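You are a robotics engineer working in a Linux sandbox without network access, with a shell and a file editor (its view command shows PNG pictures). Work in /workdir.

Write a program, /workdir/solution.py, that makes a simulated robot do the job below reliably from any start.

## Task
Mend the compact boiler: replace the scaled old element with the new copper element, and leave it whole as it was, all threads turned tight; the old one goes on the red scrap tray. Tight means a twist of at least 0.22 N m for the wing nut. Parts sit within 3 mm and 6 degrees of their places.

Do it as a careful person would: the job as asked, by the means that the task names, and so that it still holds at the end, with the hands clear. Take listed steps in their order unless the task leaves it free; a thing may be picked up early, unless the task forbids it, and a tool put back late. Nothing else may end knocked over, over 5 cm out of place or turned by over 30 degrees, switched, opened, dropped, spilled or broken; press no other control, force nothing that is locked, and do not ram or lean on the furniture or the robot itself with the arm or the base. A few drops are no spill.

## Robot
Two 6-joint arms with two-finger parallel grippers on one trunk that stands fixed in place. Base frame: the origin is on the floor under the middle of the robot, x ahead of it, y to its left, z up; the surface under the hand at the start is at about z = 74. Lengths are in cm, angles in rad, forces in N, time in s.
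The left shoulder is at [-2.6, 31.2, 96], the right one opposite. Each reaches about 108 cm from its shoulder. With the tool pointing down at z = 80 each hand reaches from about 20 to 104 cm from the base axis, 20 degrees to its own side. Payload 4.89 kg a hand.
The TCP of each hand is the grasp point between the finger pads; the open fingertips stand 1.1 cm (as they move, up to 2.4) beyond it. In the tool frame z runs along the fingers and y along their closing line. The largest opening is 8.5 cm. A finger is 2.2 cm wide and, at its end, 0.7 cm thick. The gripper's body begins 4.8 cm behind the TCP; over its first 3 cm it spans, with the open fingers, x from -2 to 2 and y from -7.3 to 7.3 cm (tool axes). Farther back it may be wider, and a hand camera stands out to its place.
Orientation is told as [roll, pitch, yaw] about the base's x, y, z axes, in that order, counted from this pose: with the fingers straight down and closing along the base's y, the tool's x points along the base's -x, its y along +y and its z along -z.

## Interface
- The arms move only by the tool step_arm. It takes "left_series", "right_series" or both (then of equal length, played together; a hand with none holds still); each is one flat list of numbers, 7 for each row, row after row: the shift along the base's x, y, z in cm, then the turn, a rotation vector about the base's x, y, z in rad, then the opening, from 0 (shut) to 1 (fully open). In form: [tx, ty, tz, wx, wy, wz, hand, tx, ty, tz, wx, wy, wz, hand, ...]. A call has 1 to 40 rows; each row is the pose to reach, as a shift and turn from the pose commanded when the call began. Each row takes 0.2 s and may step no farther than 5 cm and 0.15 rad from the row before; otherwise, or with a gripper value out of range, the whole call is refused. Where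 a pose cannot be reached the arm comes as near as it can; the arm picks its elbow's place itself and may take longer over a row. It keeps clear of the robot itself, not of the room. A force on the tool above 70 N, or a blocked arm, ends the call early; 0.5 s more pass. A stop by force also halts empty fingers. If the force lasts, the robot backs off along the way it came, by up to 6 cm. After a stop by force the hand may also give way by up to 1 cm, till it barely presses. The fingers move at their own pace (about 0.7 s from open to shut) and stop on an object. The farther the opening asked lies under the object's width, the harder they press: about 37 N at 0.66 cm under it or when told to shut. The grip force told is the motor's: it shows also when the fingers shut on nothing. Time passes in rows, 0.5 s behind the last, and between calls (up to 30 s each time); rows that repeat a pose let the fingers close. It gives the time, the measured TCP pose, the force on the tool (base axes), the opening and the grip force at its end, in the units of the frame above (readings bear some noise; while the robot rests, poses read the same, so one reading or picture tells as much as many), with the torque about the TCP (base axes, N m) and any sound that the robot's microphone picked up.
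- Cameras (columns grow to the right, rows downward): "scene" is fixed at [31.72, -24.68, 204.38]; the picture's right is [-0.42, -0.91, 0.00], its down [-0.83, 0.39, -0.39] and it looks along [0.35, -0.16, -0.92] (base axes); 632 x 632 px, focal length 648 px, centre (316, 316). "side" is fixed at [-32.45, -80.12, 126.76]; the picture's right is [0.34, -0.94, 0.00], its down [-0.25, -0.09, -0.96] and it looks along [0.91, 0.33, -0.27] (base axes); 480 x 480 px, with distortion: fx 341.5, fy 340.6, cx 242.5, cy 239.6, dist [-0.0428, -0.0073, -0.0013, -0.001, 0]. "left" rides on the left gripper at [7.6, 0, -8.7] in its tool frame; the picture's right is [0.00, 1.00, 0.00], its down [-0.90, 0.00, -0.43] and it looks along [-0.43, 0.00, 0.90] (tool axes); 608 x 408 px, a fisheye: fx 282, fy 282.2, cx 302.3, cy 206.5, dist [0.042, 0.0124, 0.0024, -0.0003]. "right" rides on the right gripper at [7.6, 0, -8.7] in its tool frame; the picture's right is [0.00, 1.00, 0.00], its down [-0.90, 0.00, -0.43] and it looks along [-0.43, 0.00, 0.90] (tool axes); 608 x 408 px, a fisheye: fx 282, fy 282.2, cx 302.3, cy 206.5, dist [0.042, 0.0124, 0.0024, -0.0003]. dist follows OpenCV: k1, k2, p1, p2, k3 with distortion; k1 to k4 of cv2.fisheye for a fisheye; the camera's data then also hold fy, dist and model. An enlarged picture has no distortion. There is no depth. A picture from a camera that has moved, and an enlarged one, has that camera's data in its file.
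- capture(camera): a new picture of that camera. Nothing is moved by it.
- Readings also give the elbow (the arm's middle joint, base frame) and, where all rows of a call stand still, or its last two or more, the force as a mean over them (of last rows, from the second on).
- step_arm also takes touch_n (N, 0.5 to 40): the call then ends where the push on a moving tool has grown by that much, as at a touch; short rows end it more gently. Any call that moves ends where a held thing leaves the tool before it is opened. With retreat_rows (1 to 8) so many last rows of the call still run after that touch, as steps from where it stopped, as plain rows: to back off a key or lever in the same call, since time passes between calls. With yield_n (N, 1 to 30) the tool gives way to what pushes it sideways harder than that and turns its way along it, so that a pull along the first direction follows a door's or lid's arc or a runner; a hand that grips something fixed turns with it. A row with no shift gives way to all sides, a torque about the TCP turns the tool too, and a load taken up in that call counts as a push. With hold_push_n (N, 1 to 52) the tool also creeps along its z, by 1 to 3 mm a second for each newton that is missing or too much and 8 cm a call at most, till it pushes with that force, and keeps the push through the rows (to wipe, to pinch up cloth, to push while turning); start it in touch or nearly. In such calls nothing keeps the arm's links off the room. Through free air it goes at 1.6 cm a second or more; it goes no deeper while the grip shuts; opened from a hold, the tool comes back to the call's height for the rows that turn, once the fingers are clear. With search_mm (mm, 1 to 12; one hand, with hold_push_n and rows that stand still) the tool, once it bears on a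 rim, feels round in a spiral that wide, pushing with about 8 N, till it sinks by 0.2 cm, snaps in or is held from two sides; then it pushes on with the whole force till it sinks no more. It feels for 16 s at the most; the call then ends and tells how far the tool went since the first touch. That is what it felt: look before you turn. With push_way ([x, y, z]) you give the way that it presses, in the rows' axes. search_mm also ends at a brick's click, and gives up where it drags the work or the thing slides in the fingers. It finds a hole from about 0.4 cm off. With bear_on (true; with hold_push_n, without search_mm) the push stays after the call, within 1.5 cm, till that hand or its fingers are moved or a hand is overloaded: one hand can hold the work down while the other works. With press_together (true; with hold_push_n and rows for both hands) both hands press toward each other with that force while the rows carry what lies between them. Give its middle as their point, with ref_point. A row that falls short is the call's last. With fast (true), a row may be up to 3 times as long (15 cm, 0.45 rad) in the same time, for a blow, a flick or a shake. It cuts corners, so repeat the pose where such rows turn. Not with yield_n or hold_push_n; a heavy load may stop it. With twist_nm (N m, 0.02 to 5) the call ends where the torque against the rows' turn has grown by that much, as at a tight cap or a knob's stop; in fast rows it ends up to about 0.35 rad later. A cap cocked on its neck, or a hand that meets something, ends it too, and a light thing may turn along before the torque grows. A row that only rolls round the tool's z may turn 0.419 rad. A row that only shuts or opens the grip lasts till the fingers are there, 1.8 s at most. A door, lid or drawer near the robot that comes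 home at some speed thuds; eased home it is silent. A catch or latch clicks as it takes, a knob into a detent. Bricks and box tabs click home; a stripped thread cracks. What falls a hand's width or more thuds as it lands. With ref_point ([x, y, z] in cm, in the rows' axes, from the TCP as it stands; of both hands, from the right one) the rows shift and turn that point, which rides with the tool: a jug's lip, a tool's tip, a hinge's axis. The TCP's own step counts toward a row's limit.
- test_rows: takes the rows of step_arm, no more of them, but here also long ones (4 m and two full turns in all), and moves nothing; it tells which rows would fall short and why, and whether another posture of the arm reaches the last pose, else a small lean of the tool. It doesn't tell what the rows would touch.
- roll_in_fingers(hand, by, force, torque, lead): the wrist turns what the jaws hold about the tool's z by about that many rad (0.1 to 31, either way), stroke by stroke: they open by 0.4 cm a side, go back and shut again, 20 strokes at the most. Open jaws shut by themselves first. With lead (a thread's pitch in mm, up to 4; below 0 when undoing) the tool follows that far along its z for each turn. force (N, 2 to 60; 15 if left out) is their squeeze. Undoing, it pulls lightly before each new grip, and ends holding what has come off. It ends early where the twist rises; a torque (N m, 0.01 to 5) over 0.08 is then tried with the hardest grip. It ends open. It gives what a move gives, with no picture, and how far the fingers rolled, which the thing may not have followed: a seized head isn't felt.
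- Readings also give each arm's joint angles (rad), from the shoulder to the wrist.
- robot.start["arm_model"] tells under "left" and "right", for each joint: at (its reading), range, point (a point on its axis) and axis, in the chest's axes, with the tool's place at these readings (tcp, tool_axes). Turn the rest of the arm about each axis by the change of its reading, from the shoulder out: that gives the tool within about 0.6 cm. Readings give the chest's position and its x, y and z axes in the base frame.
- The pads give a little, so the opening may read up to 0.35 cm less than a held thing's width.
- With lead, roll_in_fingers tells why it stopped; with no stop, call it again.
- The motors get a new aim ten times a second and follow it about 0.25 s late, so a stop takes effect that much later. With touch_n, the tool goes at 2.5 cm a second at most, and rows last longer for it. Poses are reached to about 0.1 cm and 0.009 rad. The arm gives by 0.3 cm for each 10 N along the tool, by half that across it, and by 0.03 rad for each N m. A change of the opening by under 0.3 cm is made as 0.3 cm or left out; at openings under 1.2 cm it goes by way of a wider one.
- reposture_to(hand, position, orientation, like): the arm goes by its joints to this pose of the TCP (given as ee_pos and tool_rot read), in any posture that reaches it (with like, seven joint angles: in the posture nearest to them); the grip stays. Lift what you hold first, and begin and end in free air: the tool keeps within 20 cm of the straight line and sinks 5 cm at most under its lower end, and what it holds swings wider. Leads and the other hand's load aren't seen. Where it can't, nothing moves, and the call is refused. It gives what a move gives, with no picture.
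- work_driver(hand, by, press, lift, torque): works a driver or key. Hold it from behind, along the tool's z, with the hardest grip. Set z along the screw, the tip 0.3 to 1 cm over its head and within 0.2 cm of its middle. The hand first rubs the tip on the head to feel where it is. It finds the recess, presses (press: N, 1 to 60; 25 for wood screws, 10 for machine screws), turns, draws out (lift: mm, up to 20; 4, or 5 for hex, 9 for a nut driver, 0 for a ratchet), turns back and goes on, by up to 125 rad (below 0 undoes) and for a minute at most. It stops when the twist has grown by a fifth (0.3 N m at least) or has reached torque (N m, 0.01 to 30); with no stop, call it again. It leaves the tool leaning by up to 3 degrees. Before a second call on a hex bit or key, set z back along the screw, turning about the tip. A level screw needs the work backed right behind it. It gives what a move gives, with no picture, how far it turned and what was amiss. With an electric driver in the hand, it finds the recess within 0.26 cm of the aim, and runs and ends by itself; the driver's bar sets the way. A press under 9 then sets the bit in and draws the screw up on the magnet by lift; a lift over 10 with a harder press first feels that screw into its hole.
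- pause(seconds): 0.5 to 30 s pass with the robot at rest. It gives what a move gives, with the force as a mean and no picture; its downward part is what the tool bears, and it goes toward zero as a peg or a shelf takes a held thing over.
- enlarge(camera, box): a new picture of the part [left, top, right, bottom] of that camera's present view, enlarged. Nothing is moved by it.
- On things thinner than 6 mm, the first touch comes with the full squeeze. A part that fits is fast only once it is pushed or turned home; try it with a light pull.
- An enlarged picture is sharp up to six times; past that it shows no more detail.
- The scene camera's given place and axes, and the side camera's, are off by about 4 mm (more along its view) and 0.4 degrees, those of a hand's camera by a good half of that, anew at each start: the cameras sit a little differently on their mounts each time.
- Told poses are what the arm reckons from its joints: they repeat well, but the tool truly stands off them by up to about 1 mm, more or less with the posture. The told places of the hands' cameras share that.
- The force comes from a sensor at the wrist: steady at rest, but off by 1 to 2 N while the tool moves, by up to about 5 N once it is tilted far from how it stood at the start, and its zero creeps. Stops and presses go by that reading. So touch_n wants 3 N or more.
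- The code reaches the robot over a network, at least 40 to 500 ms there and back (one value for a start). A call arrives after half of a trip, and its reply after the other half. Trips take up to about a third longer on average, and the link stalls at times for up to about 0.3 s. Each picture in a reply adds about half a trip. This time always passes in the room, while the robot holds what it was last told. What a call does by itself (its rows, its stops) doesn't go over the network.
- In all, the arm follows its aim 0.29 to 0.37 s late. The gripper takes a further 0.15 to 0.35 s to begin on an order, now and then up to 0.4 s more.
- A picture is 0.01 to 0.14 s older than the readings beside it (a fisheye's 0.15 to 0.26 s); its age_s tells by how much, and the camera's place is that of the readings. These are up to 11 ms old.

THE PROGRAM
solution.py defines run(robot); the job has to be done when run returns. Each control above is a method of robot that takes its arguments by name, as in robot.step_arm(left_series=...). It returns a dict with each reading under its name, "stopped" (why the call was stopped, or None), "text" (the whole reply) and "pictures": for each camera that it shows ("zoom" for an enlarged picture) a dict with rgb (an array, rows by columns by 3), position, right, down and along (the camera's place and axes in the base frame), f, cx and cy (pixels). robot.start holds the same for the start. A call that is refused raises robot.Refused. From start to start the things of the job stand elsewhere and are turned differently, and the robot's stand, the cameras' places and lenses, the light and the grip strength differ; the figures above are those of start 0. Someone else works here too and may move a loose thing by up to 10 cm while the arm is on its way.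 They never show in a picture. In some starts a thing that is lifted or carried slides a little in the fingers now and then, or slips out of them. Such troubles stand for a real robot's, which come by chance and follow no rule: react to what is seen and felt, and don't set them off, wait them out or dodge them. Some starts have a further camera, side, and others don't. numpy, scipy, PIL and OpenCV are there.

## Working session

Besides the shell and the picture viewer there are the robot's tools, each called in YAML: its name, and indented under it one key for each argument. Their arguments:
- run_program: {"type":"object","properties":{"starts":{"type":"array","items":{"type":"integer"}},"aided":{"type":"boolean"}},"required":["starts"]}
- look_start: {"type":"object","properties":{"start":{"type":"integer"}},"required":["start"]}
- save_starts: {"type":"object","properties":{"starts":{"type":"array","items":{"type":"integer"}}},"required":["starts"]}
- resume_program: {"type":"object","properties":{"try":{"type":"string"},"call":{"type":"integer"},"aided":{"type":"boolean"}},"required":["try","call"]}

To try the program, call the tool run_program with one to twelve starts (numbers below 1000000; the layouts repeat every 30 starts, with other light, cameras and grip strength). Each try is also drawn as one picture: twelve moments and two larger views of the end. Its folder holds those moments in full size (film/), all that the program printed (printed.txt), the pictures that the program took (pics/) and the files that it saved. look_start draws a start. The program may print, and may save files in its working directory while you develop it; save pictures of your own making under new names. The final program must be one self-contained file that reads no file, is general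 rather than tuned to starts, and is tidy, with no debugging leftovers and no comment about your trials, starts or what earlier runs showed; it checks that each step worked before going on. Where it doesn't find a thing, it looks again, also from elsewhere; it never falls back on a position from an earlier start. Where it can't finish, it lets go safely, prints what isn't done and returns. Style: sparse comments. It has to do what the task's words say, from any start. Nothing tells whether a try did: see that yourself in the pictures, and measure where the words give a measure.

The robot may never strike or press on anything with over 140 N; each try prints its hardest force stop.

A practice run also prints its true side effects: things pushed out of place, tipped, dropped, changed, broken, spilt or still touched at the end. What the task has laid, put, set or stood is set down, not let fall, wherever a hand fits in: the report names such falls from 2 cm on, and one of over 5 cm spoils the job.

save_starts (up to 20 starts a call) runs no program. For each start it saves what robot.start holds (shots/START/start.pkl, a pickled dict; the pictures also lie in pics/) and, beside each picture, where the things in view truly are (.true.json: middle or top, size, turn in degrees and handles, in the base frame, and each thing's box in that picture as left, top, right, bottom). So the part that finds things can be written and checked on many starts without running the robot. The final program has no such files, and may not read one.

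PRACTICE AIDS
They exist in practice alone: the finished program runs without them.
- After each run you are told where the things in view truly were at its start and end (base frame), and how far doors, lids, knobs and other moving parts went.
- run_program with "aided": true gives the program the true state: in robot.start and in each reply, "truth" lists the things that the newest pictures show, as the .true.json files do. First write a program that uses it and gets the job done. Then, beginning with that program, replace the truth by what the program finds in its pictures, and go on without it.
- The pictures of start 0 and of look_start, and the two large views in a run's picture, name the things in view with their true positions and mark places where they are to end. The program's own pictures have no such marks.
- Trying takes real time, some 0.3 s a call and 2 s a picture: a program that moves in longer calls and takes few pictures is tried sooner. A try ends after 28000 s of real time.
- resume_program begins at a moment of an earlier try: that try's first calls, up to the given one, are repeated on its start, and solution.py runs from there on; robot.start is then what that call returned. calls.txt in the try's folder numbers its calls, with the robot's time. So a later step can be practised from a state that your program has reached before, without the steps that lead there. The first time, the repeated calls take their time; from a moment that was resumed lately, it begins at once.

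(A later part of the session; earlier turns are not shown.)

```bash
cd /workdir && cat src/g_work.py
```

```text
# ---------------------------------------------------------------- seeing and moving at the bench

SIDES = (0, -1.2, 1.2)
STEREO = ((-1, 1), (0, 2), (0, -2), (1.2, 2.6), (-1.2, -2.6), (0, 0.9), (0, -0.9))


class Bench:
    def __init__(self, robot):
        self.robot = robot
        self.arms = [Arm(robot, 'left'), Arm(robot, 'right')]
        self.arm, self.doubts = None, set()
        self.board, self.boiler = Thing('board', BOARD, 0.3, fixed=True), Thing('boiler', BOILER, 0.38, fixed=True)
        self.tube, self.tray = Thing('tube', SOCKET, 0.5, 0, fixed=True), Thing('scrap tray', TRAY, 0.33)
        self.cover = Part('cover', COVER, 0.26, cover_grips(), 'snap', sway=4.5, sides=[np.eye(3), rot(X * 1.625)])
        self.cover.seats = seats(self.boiler, 0, 89.4, BOTH, (7.6, 1.3), 0.6, 0.7)
        self.cover.spots = [*resting(self.board, [(-16, 24), (-16, 27)], BOARD_TOP, BOTH),
                            *resting(self.board, [(-14, -50)], TABLE_TOP, BOTH, cost=1.0)]
        self.thermostat = Part('thermostat', THERMOSTAT, 0.46, thermostat_grips(), 'snap', 0,
                               sides=[rot(Y * QUARTER), rot(Y * 1.36), rot(Y * 1.8)])
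        self.thermostat.spots = seats(self.tube, 0, 0, ROUND, (9.6, 8.3), 0.6)
        self.nuts = [Part(f'{side} wing nut', NUT, 0.54, nut_grips(), 'thread',
                          sides=[np.eye(3), *(rot(Y * angle) @ rot(Z * roll) for angle in (0.5, QUARTER) for roll in (-0.33, 0.33))])
                     for side in ('left', 'right')]
        for nut, y in zip(self.nuts, (STUD, -STUD)):
            nut.turns = np.arange(-4, 4) * math.pi / 8
            nut.seats = seats(self.boiler, y, NUT_SEAT, ROUND, (3.3, 1.8), 1.1)
            nut.spots = resting(self.boiler, [(-8.8, 5.9), (-8.8, 2.0)], BOILER_TOP, ACROSS)
        self.frame = Part('clamp frame', FRAME, 0.35, frame_grips(), sway=3.0, sides=[np.eye(3), rot(Y * 0.3)])
        self.frame.seats = seats(self.boiler, 0, 90.8, BOTH, (3.5, 2.1), 0.45, 0.7)
        self.frame.spots = resting(self.boiler, [(-8.8, -8.6)], BOILER_TOP, BOTH)
        self.old, self.new = (Part(f'{age} element', ELEMENT, 0.3, element_grips(),
                                   sides=[np.eye(3), rot(Y * 1.38), rot(Y * 1.8)])
                              for age in ('old', 'new'))
        for element in self.old, self.new:
            element.seats = seats(self.boiler, 0, BOILER_TOP, BOTH, (11.5, 2.2, 0.9), 0.7)
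            element.spots = resting(self.board, [(-10.5, -23.5), (-13, -22.5), (-9, -22)], BOARD_TOP + 9.2, ROUND[::2])
        self.thermostat.seats = seats(self.old, 0, 3.05, ROUND, (9.6, 8.3), 1.0, 0.4)
        self.scrap = [place for R in self.old.sides for spin in BOTH[:1 + (tilt(R) > 0)]
                      for place in resting(self.tray, [(0, 0), (-2.5, -1.5)], 0.4, ROUND[::2],
                                           self.old.standing(R @ rot(Z * spin)), 0.2 * tilt(R))]
        self.parts = [self.cover, self.thermostat, *self.nuts, self.frame, self.old, self.new]

    def beds(self, part, R):
        """Level places at which the part can be set down in this attitude."""
        grounds = [(self.board, [(-11, -23), (10, -26), (-14, 22)], BOARD_TOP),
                   (self.board, [(-12, -46), (-12, -55)], TABLE_TOP), (self.tray, [(0, 0)], 0.4)]
        if part in self.nuts:
            grounds = [(self.boiler, [(-9.3, y) for y in (6, 2, -2, -6)], BOILER_TOP)]
        if part is self.frame:
            grounds = [(self.boiler, [(-10.5, -8.3)], BOILER_TOP)]
        return [place for base, spots, height in grounds for spin in (BOTH if part.period else ROUND)
                for more in ((0, 0.5, 1.0) if part in self.nuts else (0,))
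                for place in resting(base, spots, height + more, ROUND[::2], part.standing(R @ rot(Z * spin)), more)]

    def scenery(self, *skipped):
        """Shapes and poses of all that is known, but for the skipped things."""
        if self.arm and self.arm.part:
            self.arm.part.T = self.arm.pose @ self.arm.held
        things = [thing for thing in (self.board, self.boiler, self.tray, *self.parts)
                  if thing.T is not None and thing not in skipped]
        return [(TRAY_WALLS if thing is self.tray else thing.shape, thing.T) for thing in things] + [(ROOM, self.board.T)]

    def known(self, thing):
        return self.scenery(thing, *(part for part in self.parts if not part.seen))

    def room(self, arm, T, opening):
        return clearance(arm.body(T, opening), self.scenery(arm.part))

    def use(self, arm):
        if arm is not self.arm:
            self.withdraw()
            self.arm = arm
        if BOILER not in arm.gauges and not (arm.gauges and self.cover.fixed):
            self.calibrate()

    def turn_to(self, point, margin):
        """Changes to the other arm if that one reaches the point better by the margin."""
        if not self.arm.part:
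            self.use(max(self.arms, key=lambda arm: min(arm.posture(tool(point, 0)).slack, 1) + margin * (arm is self.arm)))

    def withdraw(self):
        if self.arm:
            self.travel(self.arm.home)

    def route(self, start, goal):
        """Poses from start to goal, whatever their height. A load keeps from the table's edge until it is low."""
        arm, stations = self.arm, [start, goal]
        low, high = sorted(stations, key=lambda T: T[2, 3])
        outside = -apply(inv(self.board.T), low[:3, 3])[0]
        inside = shifted(low, self.board.T[:3, 0] * (outside - 2) + 6 * Z)
        if arm.part and outside > 13 and (high - low)[2, 3] > 10 and self.room(arm, arm.eased(inside), arm.width) > 1:
            stations.insert(1, inside)
        return [T for A, B in zip(stations, stations[1:]) for T in arm.sweep(A, B)]

    def travel(self, goal, opening=WIDE, leeway=0.0):
        """Up, across at the lowest height that is clear, and down to the goal. A load stays low wherever it can."""
        arm = self.arm
        arm.aim = start = arm.pose
        jaw, ends, route = 0 if arm.part else opening, (start[2, 3], goal[2, 3]), self.route(start, goal)

        def room(T, height):
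            return self.room(arm, arm.eased(raised(T, height)), max(jaw, arm.width))

        for margin, top in itertools.product((1.2, 0.0) if arm.part else (2.9, 1.2, 0.0), max(ends) + np.arange(30)):
            if all(room(T, top) > margin for T in route):
                break
        else:
            raise Trouble('there is no clear way for the hand')
        heights = [top] * len(route)
        for index, T in enumerate(route if arm.part else ()):
            while heights[index] - 1.5 > min(ends) and room(T, heights[index] - 1.5) > 2:
                heights[index] -= 1.5
        across = [raised(T, max(heights[max(index - 1, 0):index + 2])) for index, T in enumerate(route)]
        stopped = arm.follow([arm.eased(T) for T in polyline([start, *across, across[-1], goal], 3.2)], 3.6, jaw)
        if stopped and gap(arm.pose, goal)[0] > leeway:
            raise Trouble('the hand was stopped on its way')

    def viewpoint(self, point, distance, turn):
        """A pose with the camera before the point and the hand turned by that much from straight ahead, if any."""
        arm = self.arm
        out, sight = point - arm.base, unit(Z - (0.35 + 0.045 * arm.part.shape.radius) * Y) if arm.part else Z
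        for leaning, more in sorted(itertools.product(np.arange(0, 1.05, 0.1), (0, 4, 8, 14)), key=lambda c: c[0] + c[1] / 20):
            T = tool(point, heading(out) + turn, unit(np.cross(out, Z)) * leaning)
            T = shifted(T, point - apply(T @ arm.camera, sight * (distance + more)))
            if arm.reaches(T) and self.room(arm, T, arm.width if arm.part else WIDE) > 2.8:
                return T
        return None

    def face(self, point, distance, turn):
        T = self.viewpoint(point, distance, turn)
        if T is not None:
            self.travel(T, leeway=8)
        return T is not None

    def calibrate(self):
        """Finds the boiler and the hand camera's true place from three sides."""
        arm, shut = self.arm, self.cover.fixed
        shape, others = (SHUT_BOILER, []) if shut else (BOILER, self.scenery(self.boiler))
        views = [arm.look(apply(self.boiler.T, box(-12, 11, -11.5, 11.5, 89, 93))) for turn in (-1.3, 0, 1.3)
                 if self.face(apply(self.boiler.T, (-1, 0, 92)), 30 if shut else 23, turn)]
        stances = [self.boiler.centred(rot(Z * (yaw_of(self.boiler.T) + yaw))) for yaw in swings(0, 0.6, 0.04)]
        starts = search(shape, stances, grid(self.boiler.middle(), 11, 0.3), 0.6, views, 6)
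        T, _ = best(fit(shape, T, views, [1, 1, 0, 0, 0, 0.04], 1.0, others) for T in [self.boiler.T, *starts])
        T, seen = fit(shape, T, views, [0.5, 0.5, 0, 0, 0, 0.02], 0.6, others, calibrate=None if arm.part else arm)
        if seen < 0.33:
            raise Trouble('the boiler is not seen')
        self.move_boiler(T)
        arm.gauges.add(shape)
        if shut:
            self.cover.tint = np.median(np.vstack([view.hues(COVER, self.cover.T, []) for view in views]), axis=0)

    def move_boiler(self, T):
        """Its fitted parts go with it, and so does the board unless its tube is still seen where it was."""
        for part in self.parts:
            if part.fixed:
                part.T = T @ inv(self.boiler.T) @ part.T
        if not self.tube.seen:
            self.board.T, self.tube.T, self.tube.seen = T, T @ pose(TUBE), True
        elif differ(self.boiler.T, T, 0.8, 0.04):
            self.doubts.add(self.tube)
            self.suspect(self.boiler.T[:3, 3])
        self.boiler.T, self.boiler.seen = T, True

    def suspect(self, point):
        """Has the loose parts near this point looked at again."""
        self.doubts.update(part for part in self.parts if not part.fixed and part is not self.arm.part
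                           and np.linalg.norm((part.middle() - point)[:2]) < 12 + part.shape.radius)

    def check(self, thing, reach=0.6):
        """Looks from where the hand is, and takes over the thing's pose if it shows there."""
        points = apply(thing.T, box(-12, 7, -11.5, 11.5, 90, 91)) if thing is self.boiler else thing.points()
        view, middle = self.arm.look(points), thing.middle()
        others = self.scenery(thing, self.board if thing is self.tube else None)
        if view.exposure(thing.shape, thing.T, others) < 0.12:
            return thing.seen
        finds = []
        for size in reach, 2 * reach:
            finds += [fit(thing.shape, turned(thing.T, Z * turn, middle), [view], [size, size, 0, 0, 0, 0.15], size,
                          others, pose(middle)) for turn in thing.turns]
            T, seen = best(finds)
            if seen > thing.least + 0.15:
                break
        thing.seen = seen * thing.likeness(T, [view], others) > thing.least * thing.leniency
        if thing.seen and thing is self.boiler:
            self.move_boiler(T)
        elif thing.seen:
            thing.adopt(T)
        return thing.seen

    def check_grip(self):
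        """Measures how the part sits in the fingers."""
        arm, part = self.arm, self.arm.part
        others = self.scenery(part)
        view, pads = arm.look(part.points()), arm.pose @ flat(0, 0, 1.5)
        starts = [turned(shifted(part.T, -Z * slide), pads[:3, 1] * angle, pads[:3, 3])
                  for angle in swings(0, 0.9, 0.3) for slide in (0, 0.6, 1.2, 1.8)]
        for tried in starts[:2], starts:
            T, seen = best(fit(part.shape, start, [view], [0.4, 0.05, 0.4, 0.02, 0.12, 0.12], 0.6, others, pads)
                           for start in tried)
            if seen > part.least + 0.15:
                break
        else:
            T, seen = best([(T, seen), *(fit(part.shape, T @ flat(0, 0, 0, turn), [view], [0.3] * 3 + [0.1] * 3, 0.6, others)
                                         for turn in swings(0, 0.3, 0.15))])
        if seen > part.least:
            part.adopt(T)
            arm.held = inv(arm.pose) @ part.T

    def ground(self, points, thing):
        """The points, each set on whatever lies uppermost at its place."""
        heights = [shape.top(apply(inv(T), points)) + T[2, 3] for shape, T in self.scenery(thing, *self.parts)[:-1]]
        return np.c_[points[:, :2], np.clip(np.max(heights, axis=0), TABLE_TOP, BOILER_TOP)]

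    def matches(self, thing, starts, views):
        """The poses to which the pictures draw these starts, rated, the best first."""
        shape, others = thing.shape, self.known(thing)
        twins, step = [apply(T, shape.middle) for other, T in others if other is shape], shape.radius / 30
        tumbles = thing in self.parts

        def rated(T, *reaches):
            T = T if tumbles else raised(T, thing.T[2, 3])
            for reach in reaches:
                spread = [reach, reach, reach * tumbles, 0.2 * tumbles, 0.2 * tumbles, 0.2]
                T, _ = fit(shape, T, views, spread, reach, others, pose(apply(T, shape.middle)))
            if any(np.linalg.norm(apply(T, shape.middle) - twin) < 0.6 * shape.radius for twin in twins):
                return T, 0.0
            contact = min(clearance([(shape, T)], others[:-1]), clearance([(shape, T)], others[-1:]) + 2,
                          apply(T, shape.hull)[:, 2].min() - TABLE_TOP)
            unlikely = 0 if place_under(T, thing.sockets()) else max(-0.4 - contact, contact - 1.2, 0)
            if shape is ELEMENT and np.linalg.norm((T - self.boiler.T)[:2, 3]) < 8:
                # The bare gasket looks much like the flange of a fitted element.
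                unlikely = 0.3 * (apply(T, shape.middle)[2] < BOILER_TOP)
            exposed = sorted(view.exposure(shape, T, others) for view in views)[-2:][0]
            seen = support(shape, T, views, others, True) * thing.likeness(T, views, others)
            return T, seen * min(exposed / 0.35, 1) / (1 + unlikely)

        finds = ranked(rated(T, 7 * step, 3 * step) for T in starts)
        for (T, _), flip in itertools.product(finds[:3], BOTH if tumbles else (0,)):
            places = stacked(grid(apply(T, shape.middle), 9 * step, step), 6 * step, step)
            stance = thing.centred(T[:3, :3] @ rot(Y * flip))
            finds += [rated(T, 2 * step) for T in search(shape, [stance], places, step, views, 2)]
        return ranked(finds)

    def examine(self, thing, guess, views):
        """The best finds in any attitude near the guess."""
        shape, step = thing.shape, thing.shape.radius / 11
        places = stacked(grid(apply(guess, shape.middle), 5 * step, step), 5 * step, step)
        starts = search(shape, [thing.centred(R) for R in thing.attitudes], places, step, views, 12, 12, self.known(thing))
        return self.matches(thing, [guess, *starts], views)

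    def measure(self, thing, guess):
        """Looks closely from two sides, and takes over the thing's pose if it shows there."""
        shape, middle = thing.shape, apply(guess, thing.shape.middle)
        self.turn_to(middle + 12 * Z, 8)
        pairs = [[self.viewpoint(middle, 15 + 1.3 * shape.radius, turn) for turn in pair] for pair in STEREO]
        pairs = [pair for pair in pairs if all(T is not None for T in pair)]
        others = self.scenery(thing)

        def merit(pair):
            exposure = min(0.8, *(self.arm.preview(T).exposure(shape, guess, others) for T in pair))
            return round(4 * exposure) - 2 * any(T[2, 2] > -0.7 for T in pair)

        views = []
        for T in max(pairs, key=merit, default=()):
            self.travel(T, leeway=8)
            views.append(self.arm.look(middle + (shape.radius + 1.5) * np.vstack([np.eye(3), -np.eye(3)])))
        if not views:
            return False
        T, seen = self.examine(thing, guess, views)[0]
        if seen > 0.9 * thing.least:
            T = turned(T, -lean(T[:3, 2]) * (tilt(T) < 0.04), T[:3, 3])
            points = apply(T, shape.hull)
            height = (points - self.ground(points, thing))[:, 2].min()
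            thing.adopt(shifted(T, -Z * height * (abs(height) < (0.25 if tilt(T) > 0.04 else 0.4))))
            thing.seen = True
        return thing.seen

    def sift(self, thing, middle, views, guesses):
        """The best finds on the ground round about the middle."""
        shape, step = thing.shape, thing.shape.radius / 11
        coarse, fine = (self.ground(grid(middle, 11 + shape.radius, size), thing) for size in (step, max(step / 2, 0.2)))
        coarse = stacked(coarse, 6 * step, 2 * step)
        starts = [T for attitudes, places, count in ((thing.usual, stacked(fine, step, step), 12),
                                                     (thing.attitudes, coarse[coarse[:, 2] >= TABLE_TOP], 16))
                  for T in search(shape, [thing.standing(R) for R in attitudes], places, step, views, count, count / 4, self.known(thing))]
        return self.matches(thing, [*guesses, *starts], views)

    def scan(self, thing, middle, guesses):
        """Searches round about the middle from three sides, and looks closer at the best finds."""
        radius = thing.shape.radius
        area = stacked(self.ground(grid(middle, 11 + radius, 1.0), thing), radius, radius)
        centre = self.ground(grid(middle, 12, 1.0), thing).mean(axis=0)
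        self.turn_to(centre + 12 * Z, 8)
        views = [self.arm.look(area, 350) for turn in (-1.7, 0, 1.7) if self.face(centre + 3 * Z, 31, turn)]
        finds = [T for T, seen in views and self.sift(thing, middle, views, guesses) if seen > 0.7 * thing.least]
        elsewhere = [T for T in finds if np.linalg.norm(apply(T - finds[0], thing.shape.middle)) > radius]
        return any(self.measure(thing, T) for T in finds[:1] + elsewhere[:1])

    def spot(self, thing, turn):
        """Looks whether a thing is still where it was."""
        self.turn_to(thing.middle() + 12 * Z, 8)
        return self.face(thing.middle(), 17 + thing.shape.radius, turn) and self.check(thing, 1.0)

    def comb(self, thing):
        """Looks round where a loose thing was, and then all over the bench."""
        middle = thing.middle()
        guesses = [thing.T, *(min(map(site, places), key=lambda T: sum(gap(T, thing.T)))
                              for places in (thing.seats, thing.spots) if places)]
        tiles = apply(self.board.T, [(x, y, 0) for x in (-12, 10) for y in (-54, -32, -10, 12, 34)])
        tiles = sorted(tiles, key=lambda tile: np.linalg.norm((tile - middle)[:2]))
        for area in middle, *tiles:
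            if self.scan(thing, area, guesses):
                thing.fixed = thing.seated()
                break

    def locate(self, thing):
        def spotted():
            return thing.seen or thing.fixed and any(self.spot(thing, turn) for turn in SIDES)

        thing.seen, before = False, thing.T
        if thing.fixed and not (thing in self.parts and spotted()):
            self.calibrate()
        if not spotted():
            self.comb(thing)
        if not differ(before, thing.T, 0.5, 0.1):
            thing.leniency = max(0.6, 0.85 * thing.leniency)
        if not thing.seen:
            raise DeadEnd(f'the {thing.name} was not found')

    def way_out(self, arm, T, opening, obstacles):
        """The room round the open hand at a grip, and a shift after which it can rise freely."""
        def room(shift):
            return clearance(arm.body(shifted(T, shift), opening, False), obstacles, 0.8)

        here, back = room(0), -T[:3, 2]
        for out in (4 * back, 5 * unit(back + Z), 4 * Z, 7.5 * back) if here > -0.1 else ():
            path = [*(out * share for share in (0.25, 0.5, 0.75, 1)), *(out + Z * rise for rise in (2, 4, 7, 11))]
            if all(room(shift) > min(here, 0.5) - 0.1 for shift in path):
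                return here, out
        return -1, 4 * back

    def plan(self, part, places, onward=(), rough=False, supposed=None):
        """The arm, grip and place that suit best for bringing the part to one of the places, if any do.

        With lists of onward places, it has to be possible to bring it on to one of those."""
        held = self.arm.part is part and supposed is None
        ways = [self.arm.grip._replace(pose=inv(self.arm.held))] if held else part.rough_grips() if rough else part.grips
        ways = [grip for grip in ways if places and not (grip.cost >= MAKESHIFT and places[0].stops[1:])]
        if not ways:
            return None
        poses = np.array([grip.pose for grip in ways])
        goals, others = np.array([site(place) for place in places]), self.scenery(part)
        start = part.T if supposed is None else supposed
        prices = np.array([place.cost + 0.11 * gap(start, goal)[1] for place, goal in zip(places, goals)])
        loose = [(other.shape, other.T) for other in self.parts if other is not part and not other.fixed]

        def strain(arm, hands, lift):
            low, high = arm.posture(hands), arm.posture(flat(0, 0, lift) @ hands)
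            leaning = np.arccos(np.clip(-hands[:, 2, 2], -1, 1))
            cost = leaning + 0.5 * leaning ** 2 + 0.1 * np.abs(low.spin) + 0.4 * np.maximum(1 - high.slack, 0)
            able = low.free & (high.slack > -part.sway) & (leaning < 1.62)
            return np.where(able & (np.min([joint[:, 2] for joint in low.joints], axis=0) > TABLE_TOP + 5), cost, np.inf)

        @functools.cache
        def fits(index):
            sunk = places[index].stops[1:]
            path = [(part.shape, shifted(goals[index], Z * height)) for height in ((0, 3, 6) if sunk else (0.8, 4))]
            return clearance(path, loose if sunk else others) > 0.4

        def room_at(arm, grip, T):
            hand, own = T @ grip.pose, [(part.shape, T)]
            widths = (grip.width, grip.width / 2, 0) if rough else (grip.width,)
            if clearance([(fingers(round(width, 1)), hand) for width in widths], others, 0.1) < -0.1:
                return -1
            if held and clearance([(fingers(round(grip.opening, 1)), hand)], own) < 0:
                own = []
            return self.way_out(arm, hand, grip.opening, own + others)[0]

        @functools.cache
        def leads_on(index):
            return not onward or any(self.plan(part, more, supposed=goals[index]) for more in onward)

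        options = []
        for arm in [self.arm] if held else self.arms:
            costs = np.zeros(1) if held else strain(arm, start @ poses, part.lift(start)) + 0.3 * (arm is not self.arm)
            for way in np.flatnonzero(costs < np.inf):
                grip = ways[way]
                missed = sum(np.all(np.less(gap(grip.pose, miss), (1.0, 0.4))) for miss in part.misses)
                totals = strain(arm, goals @ grip.pose, places[0].stops[0]) + prices
                options.append((totals + costs[way] + grip.cost + 0.5 * missed, arm, grip))
        found, least = None, np.inf
        for totals, arm, grip in sorted(options, key=lambda option: option[0].min()):
            if totals.min() >= least:
                break
            tight = 0.8 if held else room_at(arm, grip, start)
            order = itertools.takewhile(lambda index: totals[index] + 0.4 * (0.8 - tight) < least, np.argsort(totals))
            for index in itertools.islice(filter(fits, order), (200 if held else 25) * (tight > 0.03)):
                room = room_at(arm, grip, goals[index])
                cost = totals[index] + 0.4 * (0.8 - min(tight, room))
                if room > (-0.1 if held else 0.05) and cost < least and leads_on(index):
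                    found, least = Way(arm, grip, places[index]), cost - 0.05
                    if onward or supposed is not None:
                        return found
        return found
```

```bash
cd /workdir && cat src/e_arm.py src/f_things.py; cat dev/mock.py; cat dev/hooks.py
```

```text
# ---------------------------------------------------------------- arms

WIDE, SPARE = 8.5, 0.4
Posture = collections.namedtuple('Posture', 'slack spin swing free joints')


def tool(position, yaw, leaning=np.zeros(3)):
    return pose(position, rot(leaning) @ rot(Z * yaw) @ DOWN)


def attitude(T):
    """Yaw and lean of a tool pose."""
    upright = T[:3, :3] @ DOWN
    return yaw_of(upright), lean(upright[:, 2])


def line(A, B, step, turn=0.14):
    distance, angle = gap(A, B)
    count = max(1, math.ceil(max(distance / step, angle / turn)))
    return [between(A, B, k / count) for k in range(1, count + 1)]


def polyline(poses, step):
    return [T for A, B in zip(poses, poses[1:]) for T in line(A, B, step)]


def strides(A, B):
    """The fewest rows from A to B; a pure roll may turn farther in one."""
    rolls = A[:3, 2] @ B[:3, 2] > math.cos(0.002) and gap(A, B)[0] < 0.09
    return line(A, B, 4.9, 0.41 if rolls else 0.145)


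class Arm:
    """aim and jaw are what was last commanded; held is the pose of the gripped part in the tool frame."""

    def __init__(self, robot, side):
        start = robot.start
        self.robot, self.side, self.sign = robot, side, 1 if side == 'left' else -1
        self.base = start['chest position'] + np.array(start['arm_model'][side]['point'][0]) @ start['chest axes']
        self.home = tool((32, 28 * self.sign, 122), 0)
        self.sounds = set()
        self.read(start)
        self.aim, self.jaw = self.pose, WIDE
        self.lens = start['pictures'][side]
        self.camera = inv(self.pose) @ View(self.lens).told
        self.mount, self.gauges = np.zeros(6), set()
        self.part = self.grip = self.held = None

    def read(self, reply):
        roll, pitch, yaw = reply[self.side + '_tool_rot']
        self.pose = pose(reply[self.side + '_ee_pos'], rot(Z * yaw) @ rot(Y * pitch) @ rot(X * roll) @ DOWN)
        self.force, self.torque = (np.array(reply[self.side + key]) for key in ('_ft_force', '_ft_torque'))
        self.width, self.text = reply[self.side + '_opening'], reply['text']
        self.sounds.update(re.findall(r'\w+', self.text.partition('heard:')[2].partition('\n')[0]))

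    def posture(self, T):
        """For one tool pose or many: the reach to spare, the last and the first joint's angle, the wrist's joints."""
        ahead = T[..., :3, 2]
        wrist = T[..., :3, 3] - 24.2 * ahead
        x, y, _ = np.moveaxis(wrist - self.base, -1, 0)
        swing = np.arctan2(y, x) + self.sign * np.arcsin(13.4 / np.maximum(np.hypot(x, y), 13.4))
        across = np.stack([-np.sin(swing), np.cos(swing), 0 * swing], axis=-1)
        link = np.cross(ahead, across)
        knuckle = wrist - 10 * unit(link)
        forearm = knuckle + self.sign * 13.4 * across
        slack = 81.69 - np.linalg.norm(forearm - self.base, axis=-1)
        spin = np.arctan2(-(link * T[..., :3, 1]).sum(-1), -(link * T[..., :3, 0]).sum(-1))
        free = (np.abs(spin) < 2.9) & (np.linalg.norm(link, axis=-1) > 0.4)
        return Posture(slack, spin, swing, free, (wrist, knuckle, forearm))

    def reaches(self, T):
        posture = self.posture(T)
        return posture.free and posture.slack > 0.5 * SPARE

    def eased(self, T):
        """The pose, leant towards the robot as far as is needed to reach it."""
        axis = unit(np.cross(T[:3, 3] - self.base, Z))
        for _ in range(12):
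            lack = SPARE - self.posture(T).slack
            if lack <= 0:
                break
            T = turned(T, axis * (min(lack, 3) / 30 + 0.002), T[:3, 3])
        return T

    def sweep(self, A, B):
        """Poses from A to B, turning the way round that the last joint can follow."""
        (yaw, leaning), (last_yaw, last_leaning) = attitude(A), attitude(B)
        first, last = self.posture(A), self.posture(B)
        turn = last.spin + last.swing - first.spin - first.swing
        turn += wrap(last_yaw - yaw - turn)
        count = 1 + int(max(gap(A, B)[0] / 3, (abs(turn) + np.linalg.norm(last_leaning - leaning)) / 0.13))
        return [tool(A[:3, 3] + (B - A)[:3, 3] * share, yaw + turn * share, leaning + (last_leaning - leaning) * share)
                for share in np.linspace(0, 1, count + 1)]

    def body(self, T, opening, loaded=True):
        joints = [(JOINT, pose(place)) for place in self.posture(T).joints]
        load = [(self.part.shape, T @ self.held)] if self.part and loaded else []
        return [*load, (fingers(round(opening, 1)), T), (WRIST, T), *joints]

    def play(self, rows, **options):
        """Runs rows of pose and opening, and tells whether they were cut short."""
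        rows = [(T, jaw) for (A, _), (B, jaw) in zip([(self.aim, 0), *rows], rows) for T in strides(A, B)]
        for first in range(0, len(rows), 40):
            series, last = [], np.zeros(3)
            for T, jaw in rows[first:first + 40]:
                turn = rotvec(T[:3, :3] @ self.aim[:3, :3].T)
                last = min(turn, turn - 2 * math.pi * unit(turn), key=lambda way: np.linalg.norm(way - last))
                series += [*(T - self.aim)[:3, 3], *last, jaw / WIDE]
            reply = self.robot.step_arm(**{self.side + '_series': [float(number) for number in series]}, **options)
            self.read(reply)
            short = bool(reply['stopped']) or 'out of reach' in self.text or 'would meet' in self.text
            self.aim, self.jaw = self.pose if short or 'hold_push_n' in options else T, jaw
            if self.part and jaw == 0 and (self.width < 0.6 * self.grip.width or 'left the' in self.text):
                self.drop()
            if short:
                return True
        return False

    def drop(self):
        part, self.part = self.part, None
        part.T, part.seen = self.pose @ self.held, False
        raise Trouble(f'the {part.name} slipped out of the fingers')

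    def follow(self, poses, step=3.0, jaw=None, hold=1, **options):
        rows = polyline([self.aim, *poses], step)
        return self.play([(T, self.jaw if jaw is None else jaw) for T in rows + rows[-1:] * hold], **options)

    def go(self, goal, step=3.0, **options):
        return self.follow([self.eased(T) for T in line(self.aim, goal, step)], step * 1.01, **options)

    def nudge(self, shift, step=0.5, **options):
        return self.go(shifted(self.aim, shift), step, **options)

    def approach(self, goals, step=0.5, **options):
        """Goes from goal to goal, each time making up for what the arm has fallen short."""
        for goal in goals:
            self.aim = self.pose
            if self.go(goal, step, hold=0, **options):
                return True
        return False

    def set_jaw(self, opening):
        self.play([(self.aim, opening)])

    def preview(self, T):
        """A view that tells what the open hand's camera would have in sight at this pose."""
        view = View(self.lens)
        view.told, view.hand = T @ self.camera, [(fingers(WIDE), T)]
        return view

    def look(self, points, widest=np.inf):
        """A picture from where the hand is, enlarged round these points."""
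        pixels = lens_pixels(self.lens, apply(inv(self.pose @ self.camera), points))
        size = np.array(self.lens['rgb'].shape[1::-1])
        low, high = np.clip(pixels.min(axis=0), 0, size), np.clip(pixels.max(axis=0), 0, size)
        side = np.clip((high - low).max() + 30, 100, widest)
        if side > 360:
            return View(self.robot.capture(camera=self.side)['pictures'][self.side], self)
        corner = np.clip((low + high - side) / 2, 0, size - side)
        box = [int(edge) for edge in (*corner, *(corner + side))]
        return View(self.robot.enlarge(camera=self.side, box=box)['pictures']['zoom'], self)
# ---------------------------------------------------------------- things

# A grip that costs MAKESHIFT or more only serves to right a part that has fallen over.
Grip = collections.namedtuple('Grip', 'pose width opening cost')
# stops are the heights over the place at which the hand halts; play is how far over it a first touch may come.
Place = collections.namedtuple('Place', 'base pose stops play cost')
Way = collections.namedtuple('Way', 'arm grip place')
NUT_GAP, HUB, MAKESHIFT, ROUGH = 2.8, 1.47, 0.3, 2.0
QUARTER = math.pi / 2
ROUND = np.arange(24) * math.pi / 12
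BOTH, ACROSS = (0, math.pi), (-QUARTER, QUARTER)
SIDEWAYS = np.roll(np.eye(3), 1, axis=0)


def grips(contact, depth, width, opening, yaws, tilts=(0,), cost=0.0):
    """The pads close on the contact pose along its y, and the fingertips reach past it by the depth."""
    return [Grip(contact @ flat(0, 0, 0, yaw) @ pose(R=rot(Y * angle) @ DOWN) @ flat(0, 0, depth - fingertip(width)),
                 width, opening, cost) for yaw in yaws for angle in tilts]


def cover_grips():
    found = grips(flat(0, 0, 7.5), 0.6, 2.6, 5.0, ACROSS)
    found += grips(flat(0, 0, 7.7), 0.4, 2.6, 5.0, ACROSS, swings(0.2, 0.6, 0.2), 0.25)
    found += grips(flat(0, 0, 8.2), 0.5, 2.6, 5.0, ACROSS, swings(0.8, 1.0, 0.2), 0.4)
    for side, y in itertools.product((-1, 1), (-4, 0, 4)):
        found += grips(flat(5.2 * side, y, 0.6), 0.9, 0.3, 1.8, ACROSS, swings(2.1, math.pi, 0.17), 0.8)
        found += grips(flat(0, 0, 0, QUARTER * (1 - side)) @ pose((4.9, y, 3.3), SIDEWAYS), 0.9, 6.7, WIDE, BOTH,
                       swings(0, 0.9, 0.15), 1.0)
    return found


def thermostat_grips():
    found = grips(flat(0, 0, 1.0), 1.5, 4.0, 5.4, ROUND, swings(0, 0.6, 0.15))
    found += grips(flat(0, 0, 1.0), 0.9, 4.0, 5.4, ROUND, swings(0, 2.6, 0.2), 0.25)
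    for yaw in ROUND:
        found += grips(flat(0, 0, 0, yaw) @ pose((1.2, 0, 1.0), SIDEWAYS), 0.6, 1.97, 3.4, BOTH, cost=0.8)
    for height in -2.2, -6.0:
        found += grips(flat(0, 0, height), 0.5, 0.6, 2.2, ROUND, swings(0.9, 3.0, 0.35), 0.6 - height / 10)
    return found


def nut_grips():
    found = [grip for angle in swings(0, 0.2, 0.1)
             for grip in grips(flat(0, 0, 0.6 + abs(angle)), 0.35, HUB, NUT_GAP, ACROSS, (angle,))]
    found += grips(flat(0, 0, 0.55), 0.3, HUB, 2.4, ACROSS, swings(0.4, 3.0, 0.26), 0.3)
    for depth, roll in itertools.product((0.5, 0.3, 0.12), (0, -0.33, 0.33)):
        found += grips(flat(0, 0, 1.6, roll), depth, 3.5, 4.5, BOTH, swings(0, 3.0, 0.175), 1.0 - depth + abs(roll))
    for y in -1.3, 1.3:
        found += grips(flat(0, y, 1.5), 0.35, 0.36, 1.6, ACROSS, swings(0, 3.0, 0.26), 1.0)
    return found


def frame_grips():
    found = grips(flat(0, 0, 0.8), 0.55, 5.6, 7.0, ACROSS)
    for y in -4.5, 0, 4.5:
        found += grips(flat(0, y, 0.7), 0.4, 5.6, 7.0, ACROSS, swings(0, math.pi, math.pi / 10), 0.5)
    for x, y in itertools.product((-2.68, 2.68), swings(0, 4.5, 1.5)):
        found += grips(flat(x, y, 0.9), 0.5, 0.25, 1.5, ACROSS, cost=0.9 + abs(y) / 10)
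    return found


def element_grips():
    beside_tabs = ROUND[np.abs(np.sin(ROUND)) > 0.45]
    found = grips(flat(0, 0, 2.1), 1.25, 2.16, 3.3, beside_tabs, swings(0, 0.15, 0.15))
    found += grips(flat(0, 0, 2.15), 0.8, 2.16, 3.3, beside_tabs, swings(0, 0.6, 0.15), 0.15)
    found += grips(flat(0, 0, 2.35), 0.6, 2.16, 3.3, ROUND, swings(0, 0.6, 0.15), 0.28)
    for quarter in range(4):
        side = flat(0, 0, 0, quarter * QUARTER)
        found += grips(side @ pose((4.9 if quarter % 2 else 2.7, 0, 0.25), SIDEWAYS), 1.0, 0.5, 2.6, BOTH,
                       swings(0, 0.9, 0.15), 0.3)
    for height in -4.5, -6.6:
        found += grips(flat(0, 0, height), 1.8, 6.7, WIDE, BOTH, swings(1.0, 3.1, 0.15), 0.6)
        for y in -2.9, 2.9:
            found += grips(flat(0, y, height), 1.0, 3.46, 5.2, ACROSS, swings(1.0, 3.1, 0.15), 0.6)
    for x in -1.35, 1.35:
        for contact in pose((x, 0, -8.82), rot(X * QUARTER)), flat(x, -2.95, -4.8), flat(x, 2.95, -4.8):
            found += grips(contact, 0.8, 0.76, 1.9, ROUND, swings(0.7, 2.5, 0.22), 1.2)
    return found


def tumbled(period, step=0.31):
    """Rotations that cover all ways in which a thing can lie."""
    return [rot(Z * way) @ rot(Y * angle) @ rot(Z * spin) for angle in np.linspace(0, math.pi, 11)
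            for way in np.linspace(0, 2 * math.pi, max(1, round(2 * math.pi * math.sin(angle) / step)), False)
            for spin in np.linspace(0, period, max(1, round(period / step)), False)]


class Thing:
    """T is its pose in the base frame; seen tells whether it is believed to be there, fixed that it is not loose.

    least is the share of its edges that a picture has to show. It repeats after a turn by period, 0 if it is round.
    It belongs in its seats and waits at its spots. If it is all of one colour, tint holds that."""

    def __init__(self, name, shape, least, period=math.pi, fixed=False):
        self.name, self.shape, self.least, self.period = name, shape, least, period
        self.T, self.seen, self.fixed, self.leniency = None, True, fixed, 1.0
        self.seats, self.spots, self.turns, self.tint = [], [], (0,), None
        self.attitudes = self.usual = [rot(Z * yaw) for yaw in np.arange(0, period + 0.01, 0.12)]

    def points(self):
        return apply(self.T, self.shape.hull)

    def middle(self):
        return apply(self.T, self.shape.middle)

    def centred(self, R):
        return pose(-R @ self.shape.middle, R)

    def standing(self, R):
        """The pose in which it rests on the origin."""
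        return shifted(self.centred(R), -Z * apply(self.centred(R), self.shape.hull)[:, 2].min())

    def likeness(self, T, views, others):
        if self.tint is None:
            return 1.0
        errors = np.linalg.norm(np.vstack([view.hues(self.shape, T, others) for view in views]) - self.tint, axis=1)
        return (np.exp(-(errors / 0.2) ** 4).sum() / (len(errors) + 1)) ** 2

    def adopt(self, T):
        """Takes over the pose, or that one of its look-alikes which is nearest to the last."""
        spin = heading((inv(self.T) @ T)[:, 0])
        self.T = T @ flat(0, 0, 0, (wrap(spin, self.period) if self.period else 0) - spin)

    def sockets(self):
        return [place for place in self.seats + self.spots if place.stops[1:]]

    def seated(self):
        seat = place_under(self.T, self.seats)
        if not seat:
            return False
        height = (self.T - site(seat))[2, 3]
        return abs(height) < seat.play and not differ(self.T, shifted(site(seat), Z * height), 0.6, 0.2)


class Part(Thing):
    """Set down on one of its sides, it is on the way to being upright. It may lean by sway when it is lifted."""

    def __init__(self, name, shape, least, ways, fastening=None, period=math.pi, sway=0.0, sides=()):
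        super().__init__(name, shape, least, period)
        self.grips, self.fastening, self.sway, self.sides = ways, fastening, sway, sides
        self.misses = []
        self.usual = self.usual + [rot(Z * yaw) @ R @ rot(Z * spin) for R in sides if tilt(R)
                                   for spin in {0, period / 2} for yaw in np.arange(0, 2 * math.pi, 0.16)]
        self.attitudes = self.usual + tumbled(period)

    def lift(self, T):
        """How far it has to rise straight up from this pose to be free."""
        place = place_under(T, self.sockets())
        return max(3.0, place.stops[0] - (T - site(place))[2, 3] if place else 0)

    def rough_grips(self):
        """Level pinches across the part as it lies, to get it out of a corner."""
        points, found = apply(self.T, self.shape.probes), []
        spread = self.shape.radius / 3
        upper = points[np.argsort(-points[:, 2])]
        for point in upper[np.unique(upper[:, :2] // spread, axis=0, return_index=True)[1]]:
            for yaw, angle in itertools.product(ROUND, swings(0, 0.6, 0.2)):
                tip = max(point[2] - 1.5, points[:, 2].min() + 0.25 + 1.15 * math.sin(abs(angle)))
                hand = flat(*point[:2], tip, yaw) @ pose(R=rot(Y * angle) @ DOWN)
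                x, y, z = apply(inv(hand), points).T
                y = y[(np.abs(x) < 1.0) & (z < -0.2) & (z > -3.8)]
                if len(y) > 8 and np.ptp(y) < 7:
                    hand = hand @ flat(0, (y.min() + y.max()) / 2, -fingertip(np.ptp(y)))
                    found.append(Grip(inv(self.T) @ hand, np.ptp(y), np.ptp(y) + 1.2, ROUGH + 20 / len(y) + 0.2 * np.ptp(y)))
        return found


def resting(base, spots, height, yaws, stance=np.eye(4), cost=0.0):
    return [Place(base, flat(x, y, height, yaw) @ stance, (2.5,), 0.7, cost + 0.05 * rank)
            for rank, (x, y) in enumerate(spots) for yaw in yaws]


def seats(base, y, height, yaws, stops, play, cost=0.0):
    """All turns but the first have that cost."""
    return [Place(base, flat(0, y, height, yaw), stops, play, cost * bool(yaw)) for yaw in yaws]


def site(place):
    return place.base.T @ place.pose


def place_under(T, places):
    near = [place for place in places if np.linalg.norm((site(place) - T)[:2, 3]) < 1.5]
    return min(near, key=lambda place: gap(site(place), T)[1], default=None)


def among(place, places):
    return any(place is other for other in places)
"""Kinematic dry run of the whole job on the known layouts: no pictures, no contact."""
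import sys,json,time; sys.path.insert(0,'/workdir/dev')
import lib; from lib import *
from scipy.spatial.transform import Rotation as Rot
def truths(n):
    seen={}
    for f in glob.glob(f'/workdir/shots/{n}/pics/*.true.json'):
        d=json.load(open(f))
        for t in (d if isinstance(d,list) else d.get('things',d.get('truth',[]))): seen[t['name']]=t
    return seen
class Robot:
    class Refused(Exception): pass
    def __init__(s,n):
        s.start=pickle.load(open(f'/workdir/shots/{n}/start.pkl','rb')); s.t=0; s.job=None
        s.T={k:pose(s.start[k+'_ee_pos'],Rot.from_euler('xyz',s.start[k+'_tool_rot']).as_matrix()@DOWN) for k in('left','right')}
        s.w={'left':8.5,'right':8.5}; s.tq=0
    def step_arm(s,left_series=None,right_series=None,**kw):
        k='left' if left_series else 'right'; rows=np.array(left_series or right_series).reshape(-1,7); assert len(rows)<=40
        arm=s.job.arms[k=='right']; last=T0=s.T[k]; stopped=None
        for r in rows:
            T=pose(T0[:3,3]+r[:3],rot(r[3:6])@T0[:3,:3]); d,a=gap(T,last)
            w=rotvec(T[:3,:3]@last[:3,:3].T)
            assert d<=5 and (a<=0.15 or (a<=0.419 and np.linalg.norm(np.cross(w,T[:3,2]))<0.03)),(d,a)
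            p=arm.posture(T); assert p.slack>0.05 and abs(p.spin)<3.03,(p.slack,p.spin)
            assert abs(p.spin-arm.posture(last).spin)<1
            s.t+=0.2; last=T
            if 'touch_n' in kw and arm.part and getattr(s,'floor',None) is not None and (T@arm.held)[2,3]<s.floor+0.02: stopped='touch'; last=shifted(T,Z*(s.floor-(T@arm.held)[2,3])); break
        s.t+=0.8; s.T[k]=last; fz=0
        if getattr(s,'pulls',0)>0 and len(rows)>4 and r[6]==0: s.pulls-=1; fz=-6
        if 'twist_nm' in kw:
            s.turns-=1
            if s.turns==0: stopped='twist'; s.tq=0.15
        elif s.tq: s.tq+=0.09
        s.w[k]=r[6]*8.5 if r[6]>0 else s.gw
        return {k+'_ee_pos':last[:3,3].copy(),k+'_tool_rot':Rot.from_matrix(last[:3,:3]@DOWN).as_euler('xyz'),k+'_ft_force':[0,0,fz],k+'_ft_torque':[0,0,s.tq],k+'_opening':s.w[k],'text':'heard: snap','stopped':stopped}
class Dry(Job):
    def calibrate(s):
        for turn in -1.3,0,1.3: s.face(apply(s.boiler.T,(-1,0,92)),30 if s.cover.fixed else 23,turn)
        s.move_boiler(s.boiler.T); s.arm.gauges.add(SHUT_BOILER if s.cover.fixed else BOILER)
    def check(s,t,reach=0): t.seen=True; return True
    def check_grip(s): return True
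    def locate(s,t):
        s.turn_to(t.middle()+8*Z,8); assert s.face(t.middle(),31,0)
        if t is s.new and s.newT is not None: t.T=s.newT; s.newT=None
        t.seen=True
    def pick(s,part,grip):
        s.robot.gw=grip.width; s.robot.floor=None; s.p0=s.arm.posture(part.T@grip.pose); s.l0=np.linalg.norm(attitude(part.T@grip.pose)[1]); super().pick(part,grip)
    def lower(s,place):
        s.robot.floor=site(place)[2,3]; r=super().lower(place); s.robot.floor=None
        a=s.arm; p=a.posture(a.pose); L=inv(s.board.T)@site(place)
        print(f"   {a.part.name:15s} {a.side:5s} pick lean {s.l0:.2f} spin {s.p0.spin:5.2f} slack {s.p0.slack:4.1f} | put ({L[0,3]:.1f},{L[1,3]:.1f}) tilt {tilt(L):.1f} lean {np.linalg.norm(attitude(a.pose)[1]):.2f} spin {p.spin:5.2f} slack {p.slack:4.1f} w {a.grip.width}") if VERB else None
        return r
    def engage(s,nut,lowest): s.robot.gw=1.47; s.robot.floor=None; s.robot.tq=0; return super().engage(nut,lowest)
    def unscrew(s,nut):
        s.robot.pulls=4; super().unscrew(nut); s.p0=s.arm.posture(s.arm.pose); s.l0=np.linalg.norm(attitude(s.arm.pose)[1])
    def tighten(s,nut): s.robot.turns=3; super().tighten(nut); s.robot.tq=0
def setup(n,newT=None):
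    tr=truths(n); R=Robot(n); j=Dry(R); R.job=j
    B=flat(*tr['service cover']['centre'][:2],0,math.radians(tr['service cover']['yaw']+90))
    e=tr['new copper element']
    if newT is not None: j.newT=B@newT
    elif e['tilt']>40: j.newT=B@flat(11,-27.5,75.2,0)@j.new.standing(j.new.sides[0])
    else: j.newT=flat(*e['centre'][:2],84.4,math.radians(e['yaw']+90))
    R.capture=lambda camera:{'pictures':R.start['pictures']}
    lib.search=lambda *a:[B]; lib.fit=lambda s,T,*a,**k:(T,0.7)
    return j,B
def dry(n,newT=None):
    j,B=setup(n,newT); t0=time.time(); print('layout',n,'new at',(inv(B)@j.newT)[:3,3])
    for name,step,*a in j.steps():
        try: step(*a)
        except Trouble as e: print('   FAIL',name,e); return False
    print(f'   ok sim {j.robot.t:.0f}s cpu {time.time()-t0:.1f}s'); return True
VERB=True
if __name__=='__main__':
    for n in map(int,sys.argv[1:]): dry(n)

# ================================================================ development hooks
import pickle, sys, time, traceback
np.set_printoptions(precision=2, suppress=True, linewidth=220)
_LOG = open('log.txt', 'w'); _REC = []; _S = dict(call=0, t=0, truth={}, job=None)
def _log(*a): print(f"[{_S['call']:4d} {_S['t']:6.1f}]", *a, file=_LOG, flush=True)
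_NAMES = {'cover': 'service cover', 'thermostat': 'stem thermostat', 'left wing nut': 'wing nut', 'right wing nut': 'wing nut', 'clamp frame': 'clamp frame',
          'old element': 'scaled old element', 'new element': 'new copper element', 'scrap tray': 'scrap tray', 'boiler': 'compact boiler'}
class _Robot:
    def __init__(s, r): s.r = r; s.start = r.start; s.Refused = r.Refused; s.note(r.start)
    def note(s, rep):
        _S['t'] = rep.get('t', _S['t'])
        if rep.get('truth') is not None: _S['truth'] = rep['truth']
    def __getattr__(s, name):
        def call(**kw):
            rep = getattr(s.r, name)(**kw); _S['call'] += 1; s.note(rep)
            for p in (rep.get('pictures') or {}).values(): p['call'] = _S['pic'] = _S.get('pic', -1) + 1
            if name == 'step_arm':
                side = 'left' if 'left_series' in kw else 'right'; ser = kw[side + '_series']; job = _S['job']
                B = inv(job.board.T) if job and job.board.T is not None else np.eye(4)
                ex = [l for l in rep['text'].split('\n') if not l.startswith(('t:', 'left_', 'right_', 'chest', 'left joints', 'right joints'))]
                _log(f"   {side[0]} n={len(ser)//7} {({k: v for k, v in kw.items() if 'series' not in k}) or ''} p={apply(B, rep[side+'_ee_pos'])} r={np.array(rep[side+'_tool_rot'])}",
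                     f"f={np.array(rep[side+'_ft_force'])} tz={rep[side+'_ft_torque'][2]} w={rep[side+'_opening']} g={rep[side+'_grasp_force']}", ' | '.join(ex).replace("; the commanded pose now lies on the row's line, as far along as the tool got", '')[:260])
            return rep
        return call
def _vs(thing, T):
    c = [t for t in _S['truth'] or [] if t['name'] == _NAMES.get(thing.name) and 'centre' in t]
    if not c: return ''
    m = apply(T, thing.shape.middle); t = min(c, key=lambda t: np.linalg.norm(t['centre'] - m))
    return f"ERR {m - t['centre']} yaw {math.degrees(wrap(yaw_of(T) - math.radians(t['yaw'] + 90), math.pi)):.1f} tilt {math.degrees(tilt(T)):.1f}/{t.get('tilt')}"
_fit = fit; _LAST = []; _PICS = {}
def _names(): return {id(v): k for k, v in globals().items() if isinstance(v, Shape)}
def _vrec(v): return dict(call=v.lens.get('call'), tool=v.tool, width=v.width, mount=v.arm.mount.copy() if v.arm else None, lens=v.lens)
def fit(shape, start, views, spread, reach, others=(), axes=None, calibrate=None):
    T, seen = _fit(shape, start, views, spread, reach, others, axes, calibrate)
    names = _names()
    _LAST.append(dict(shape=names[id(shape)], start=start, T=T, seen=seen, spread=spread, reach=reach, axes=axes, others=[(names[id(s)], P) for s, P in others], views=[_vrec(v) for v in views]))
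    return T, seen
_vinit = View.__init__
def _vi(s, picture, arm=None): _vinit(s, picture, arm); s.width = arm.width if arm else None
View.__init__ = _vi
_OUT = open('fits.pkl', 'wb')
def _keep(r, kind, thing, job):
    r = dict(r, kind=kind, name=thing.name, truth=_S['truth'], call=_S['call'], board=job.board.T)
    r['views'] = [dict(v, lens=dict(v['lens'], rgb=cv2.imencode('.png', np.asarray(v['lens']['rgb']))[1] if kind in ('scan', 'measure') else None)) for v in r['views']]
    pickle.dump(r, _OUT); _OUT.flush()
def _wrap(name, who):
    f = getattr(Job, name)
    def g(s, *a, **k):
        del _LAST[:]; thing = who(s, *a)
        try: return f(s, *a, **k)
        finally:
            if _LAST:
                r = _LAST[-1] if name == 'calibrate' else max(_LAST, key=lambda r: r['seen']); _keep(r, name, thing, s)
                L = inv(s.board.T) @ r['T']; d = (r['T'] - _LAST[0]['start'])[:3, 3]
                _log(f"{name} {thing.name}: seen {r['seen']:.2f} at {L[:3,3]} yaw {math.degrees(yaw_of(L)):.1f} moved {d} {_vs(thing, r['T'])}", np.r_[s.arm.mount[:3], 100 * s.arm.mount[3:]] if name == 'calibrate' else '')
            else: _log(name, thing.name, 'hidden')
            del _LAST[:]
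    setattr(Job, name, g)
_wrap('check', lambda s, t, *a: t); _wrap('check_grip', lambda s: s.arm.part); _wrap('calibrate', lambda s: s.boiler)
_matches = Job.matches
def _m(s, thing, starts, views, *a):
    del _LAST[:]; t = time.process_time(); finds = _matches(s, thing, starts, views, *a); kind = 'measure' if sys._getframe(1).f_code.co_name == 'examine' else 'scan'
    if finds: _keep(dict(_LAST[0], T=finds[0][0], seen=finds[0][1]), kind, thing, s)
    _log(kind, thing.name, f'cpu {time.process_time() - t:.0f}', ' | '.join(f"{x:.2f} {apply(inv(s.board.T) @ T, thing.shape.middle)} t{tilt(T):.2f}" for T, x in finds[:4]), _vs(thing, finds[0][0]) if finds else '')
    del _LAST[:]; return finds
Job.matches = _m
def _say(name):
    f = getattr(Job, name)
    def g(s, *a, **k):
        _log('>>', name, *[x.name if isinstance(x, Thing) else (x.base.name, x.pose[:3, 3], round(tilt(x.pose), 2)) if isinstance(x, Place) else (x.width, x.cost) if isinstance(x, Grip) else '' for x in a])
        r = f(s, *a, **k)
        if name == 'lower': _log('<<', name, r, 'height', round(s.height_over(a[0]), 2), _vs(s.arm.part, s.arm.pose @ s.arm.held))
        return r
    setattr(Job, name, g)
for _n in ('pick', 'put', 'lower', 'press', 'unscrew', 'tighten', 'locate', 'let_go', 'shove'):
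    if hasattr(Job, _n): _say(_n)
_jinit = Job.__init__
def _ji(s, robot): _S['job'] = s; _jinit(s, robot)
Job.__init__ = _ji
_print = print
class _Limit(Exception): pass
def print(*a, **k):
    if 'file' not in k: _log('PRINT', *a); a = (f"[{_S['call']} {_S['t']}]", *a)
    _print(*a, **k)
    if 'file' not in k and 'Trying again' in str(a):
        _S['troubles'] = _S.get('troubles', 0) + 1 + 6 * ('not found' in str(a))
        if _S['troubles'] > _MAXTROUBLE: raise _Limit()
_MAXTROUBLE = 8
_run = run
def run(robot):
    try: _run(_Robot(robot))
    except _Limit: _print('dev limit')
    except Exception: _print(traceback.format_exc()[-250:]); _log(traceback.format_exc())
```

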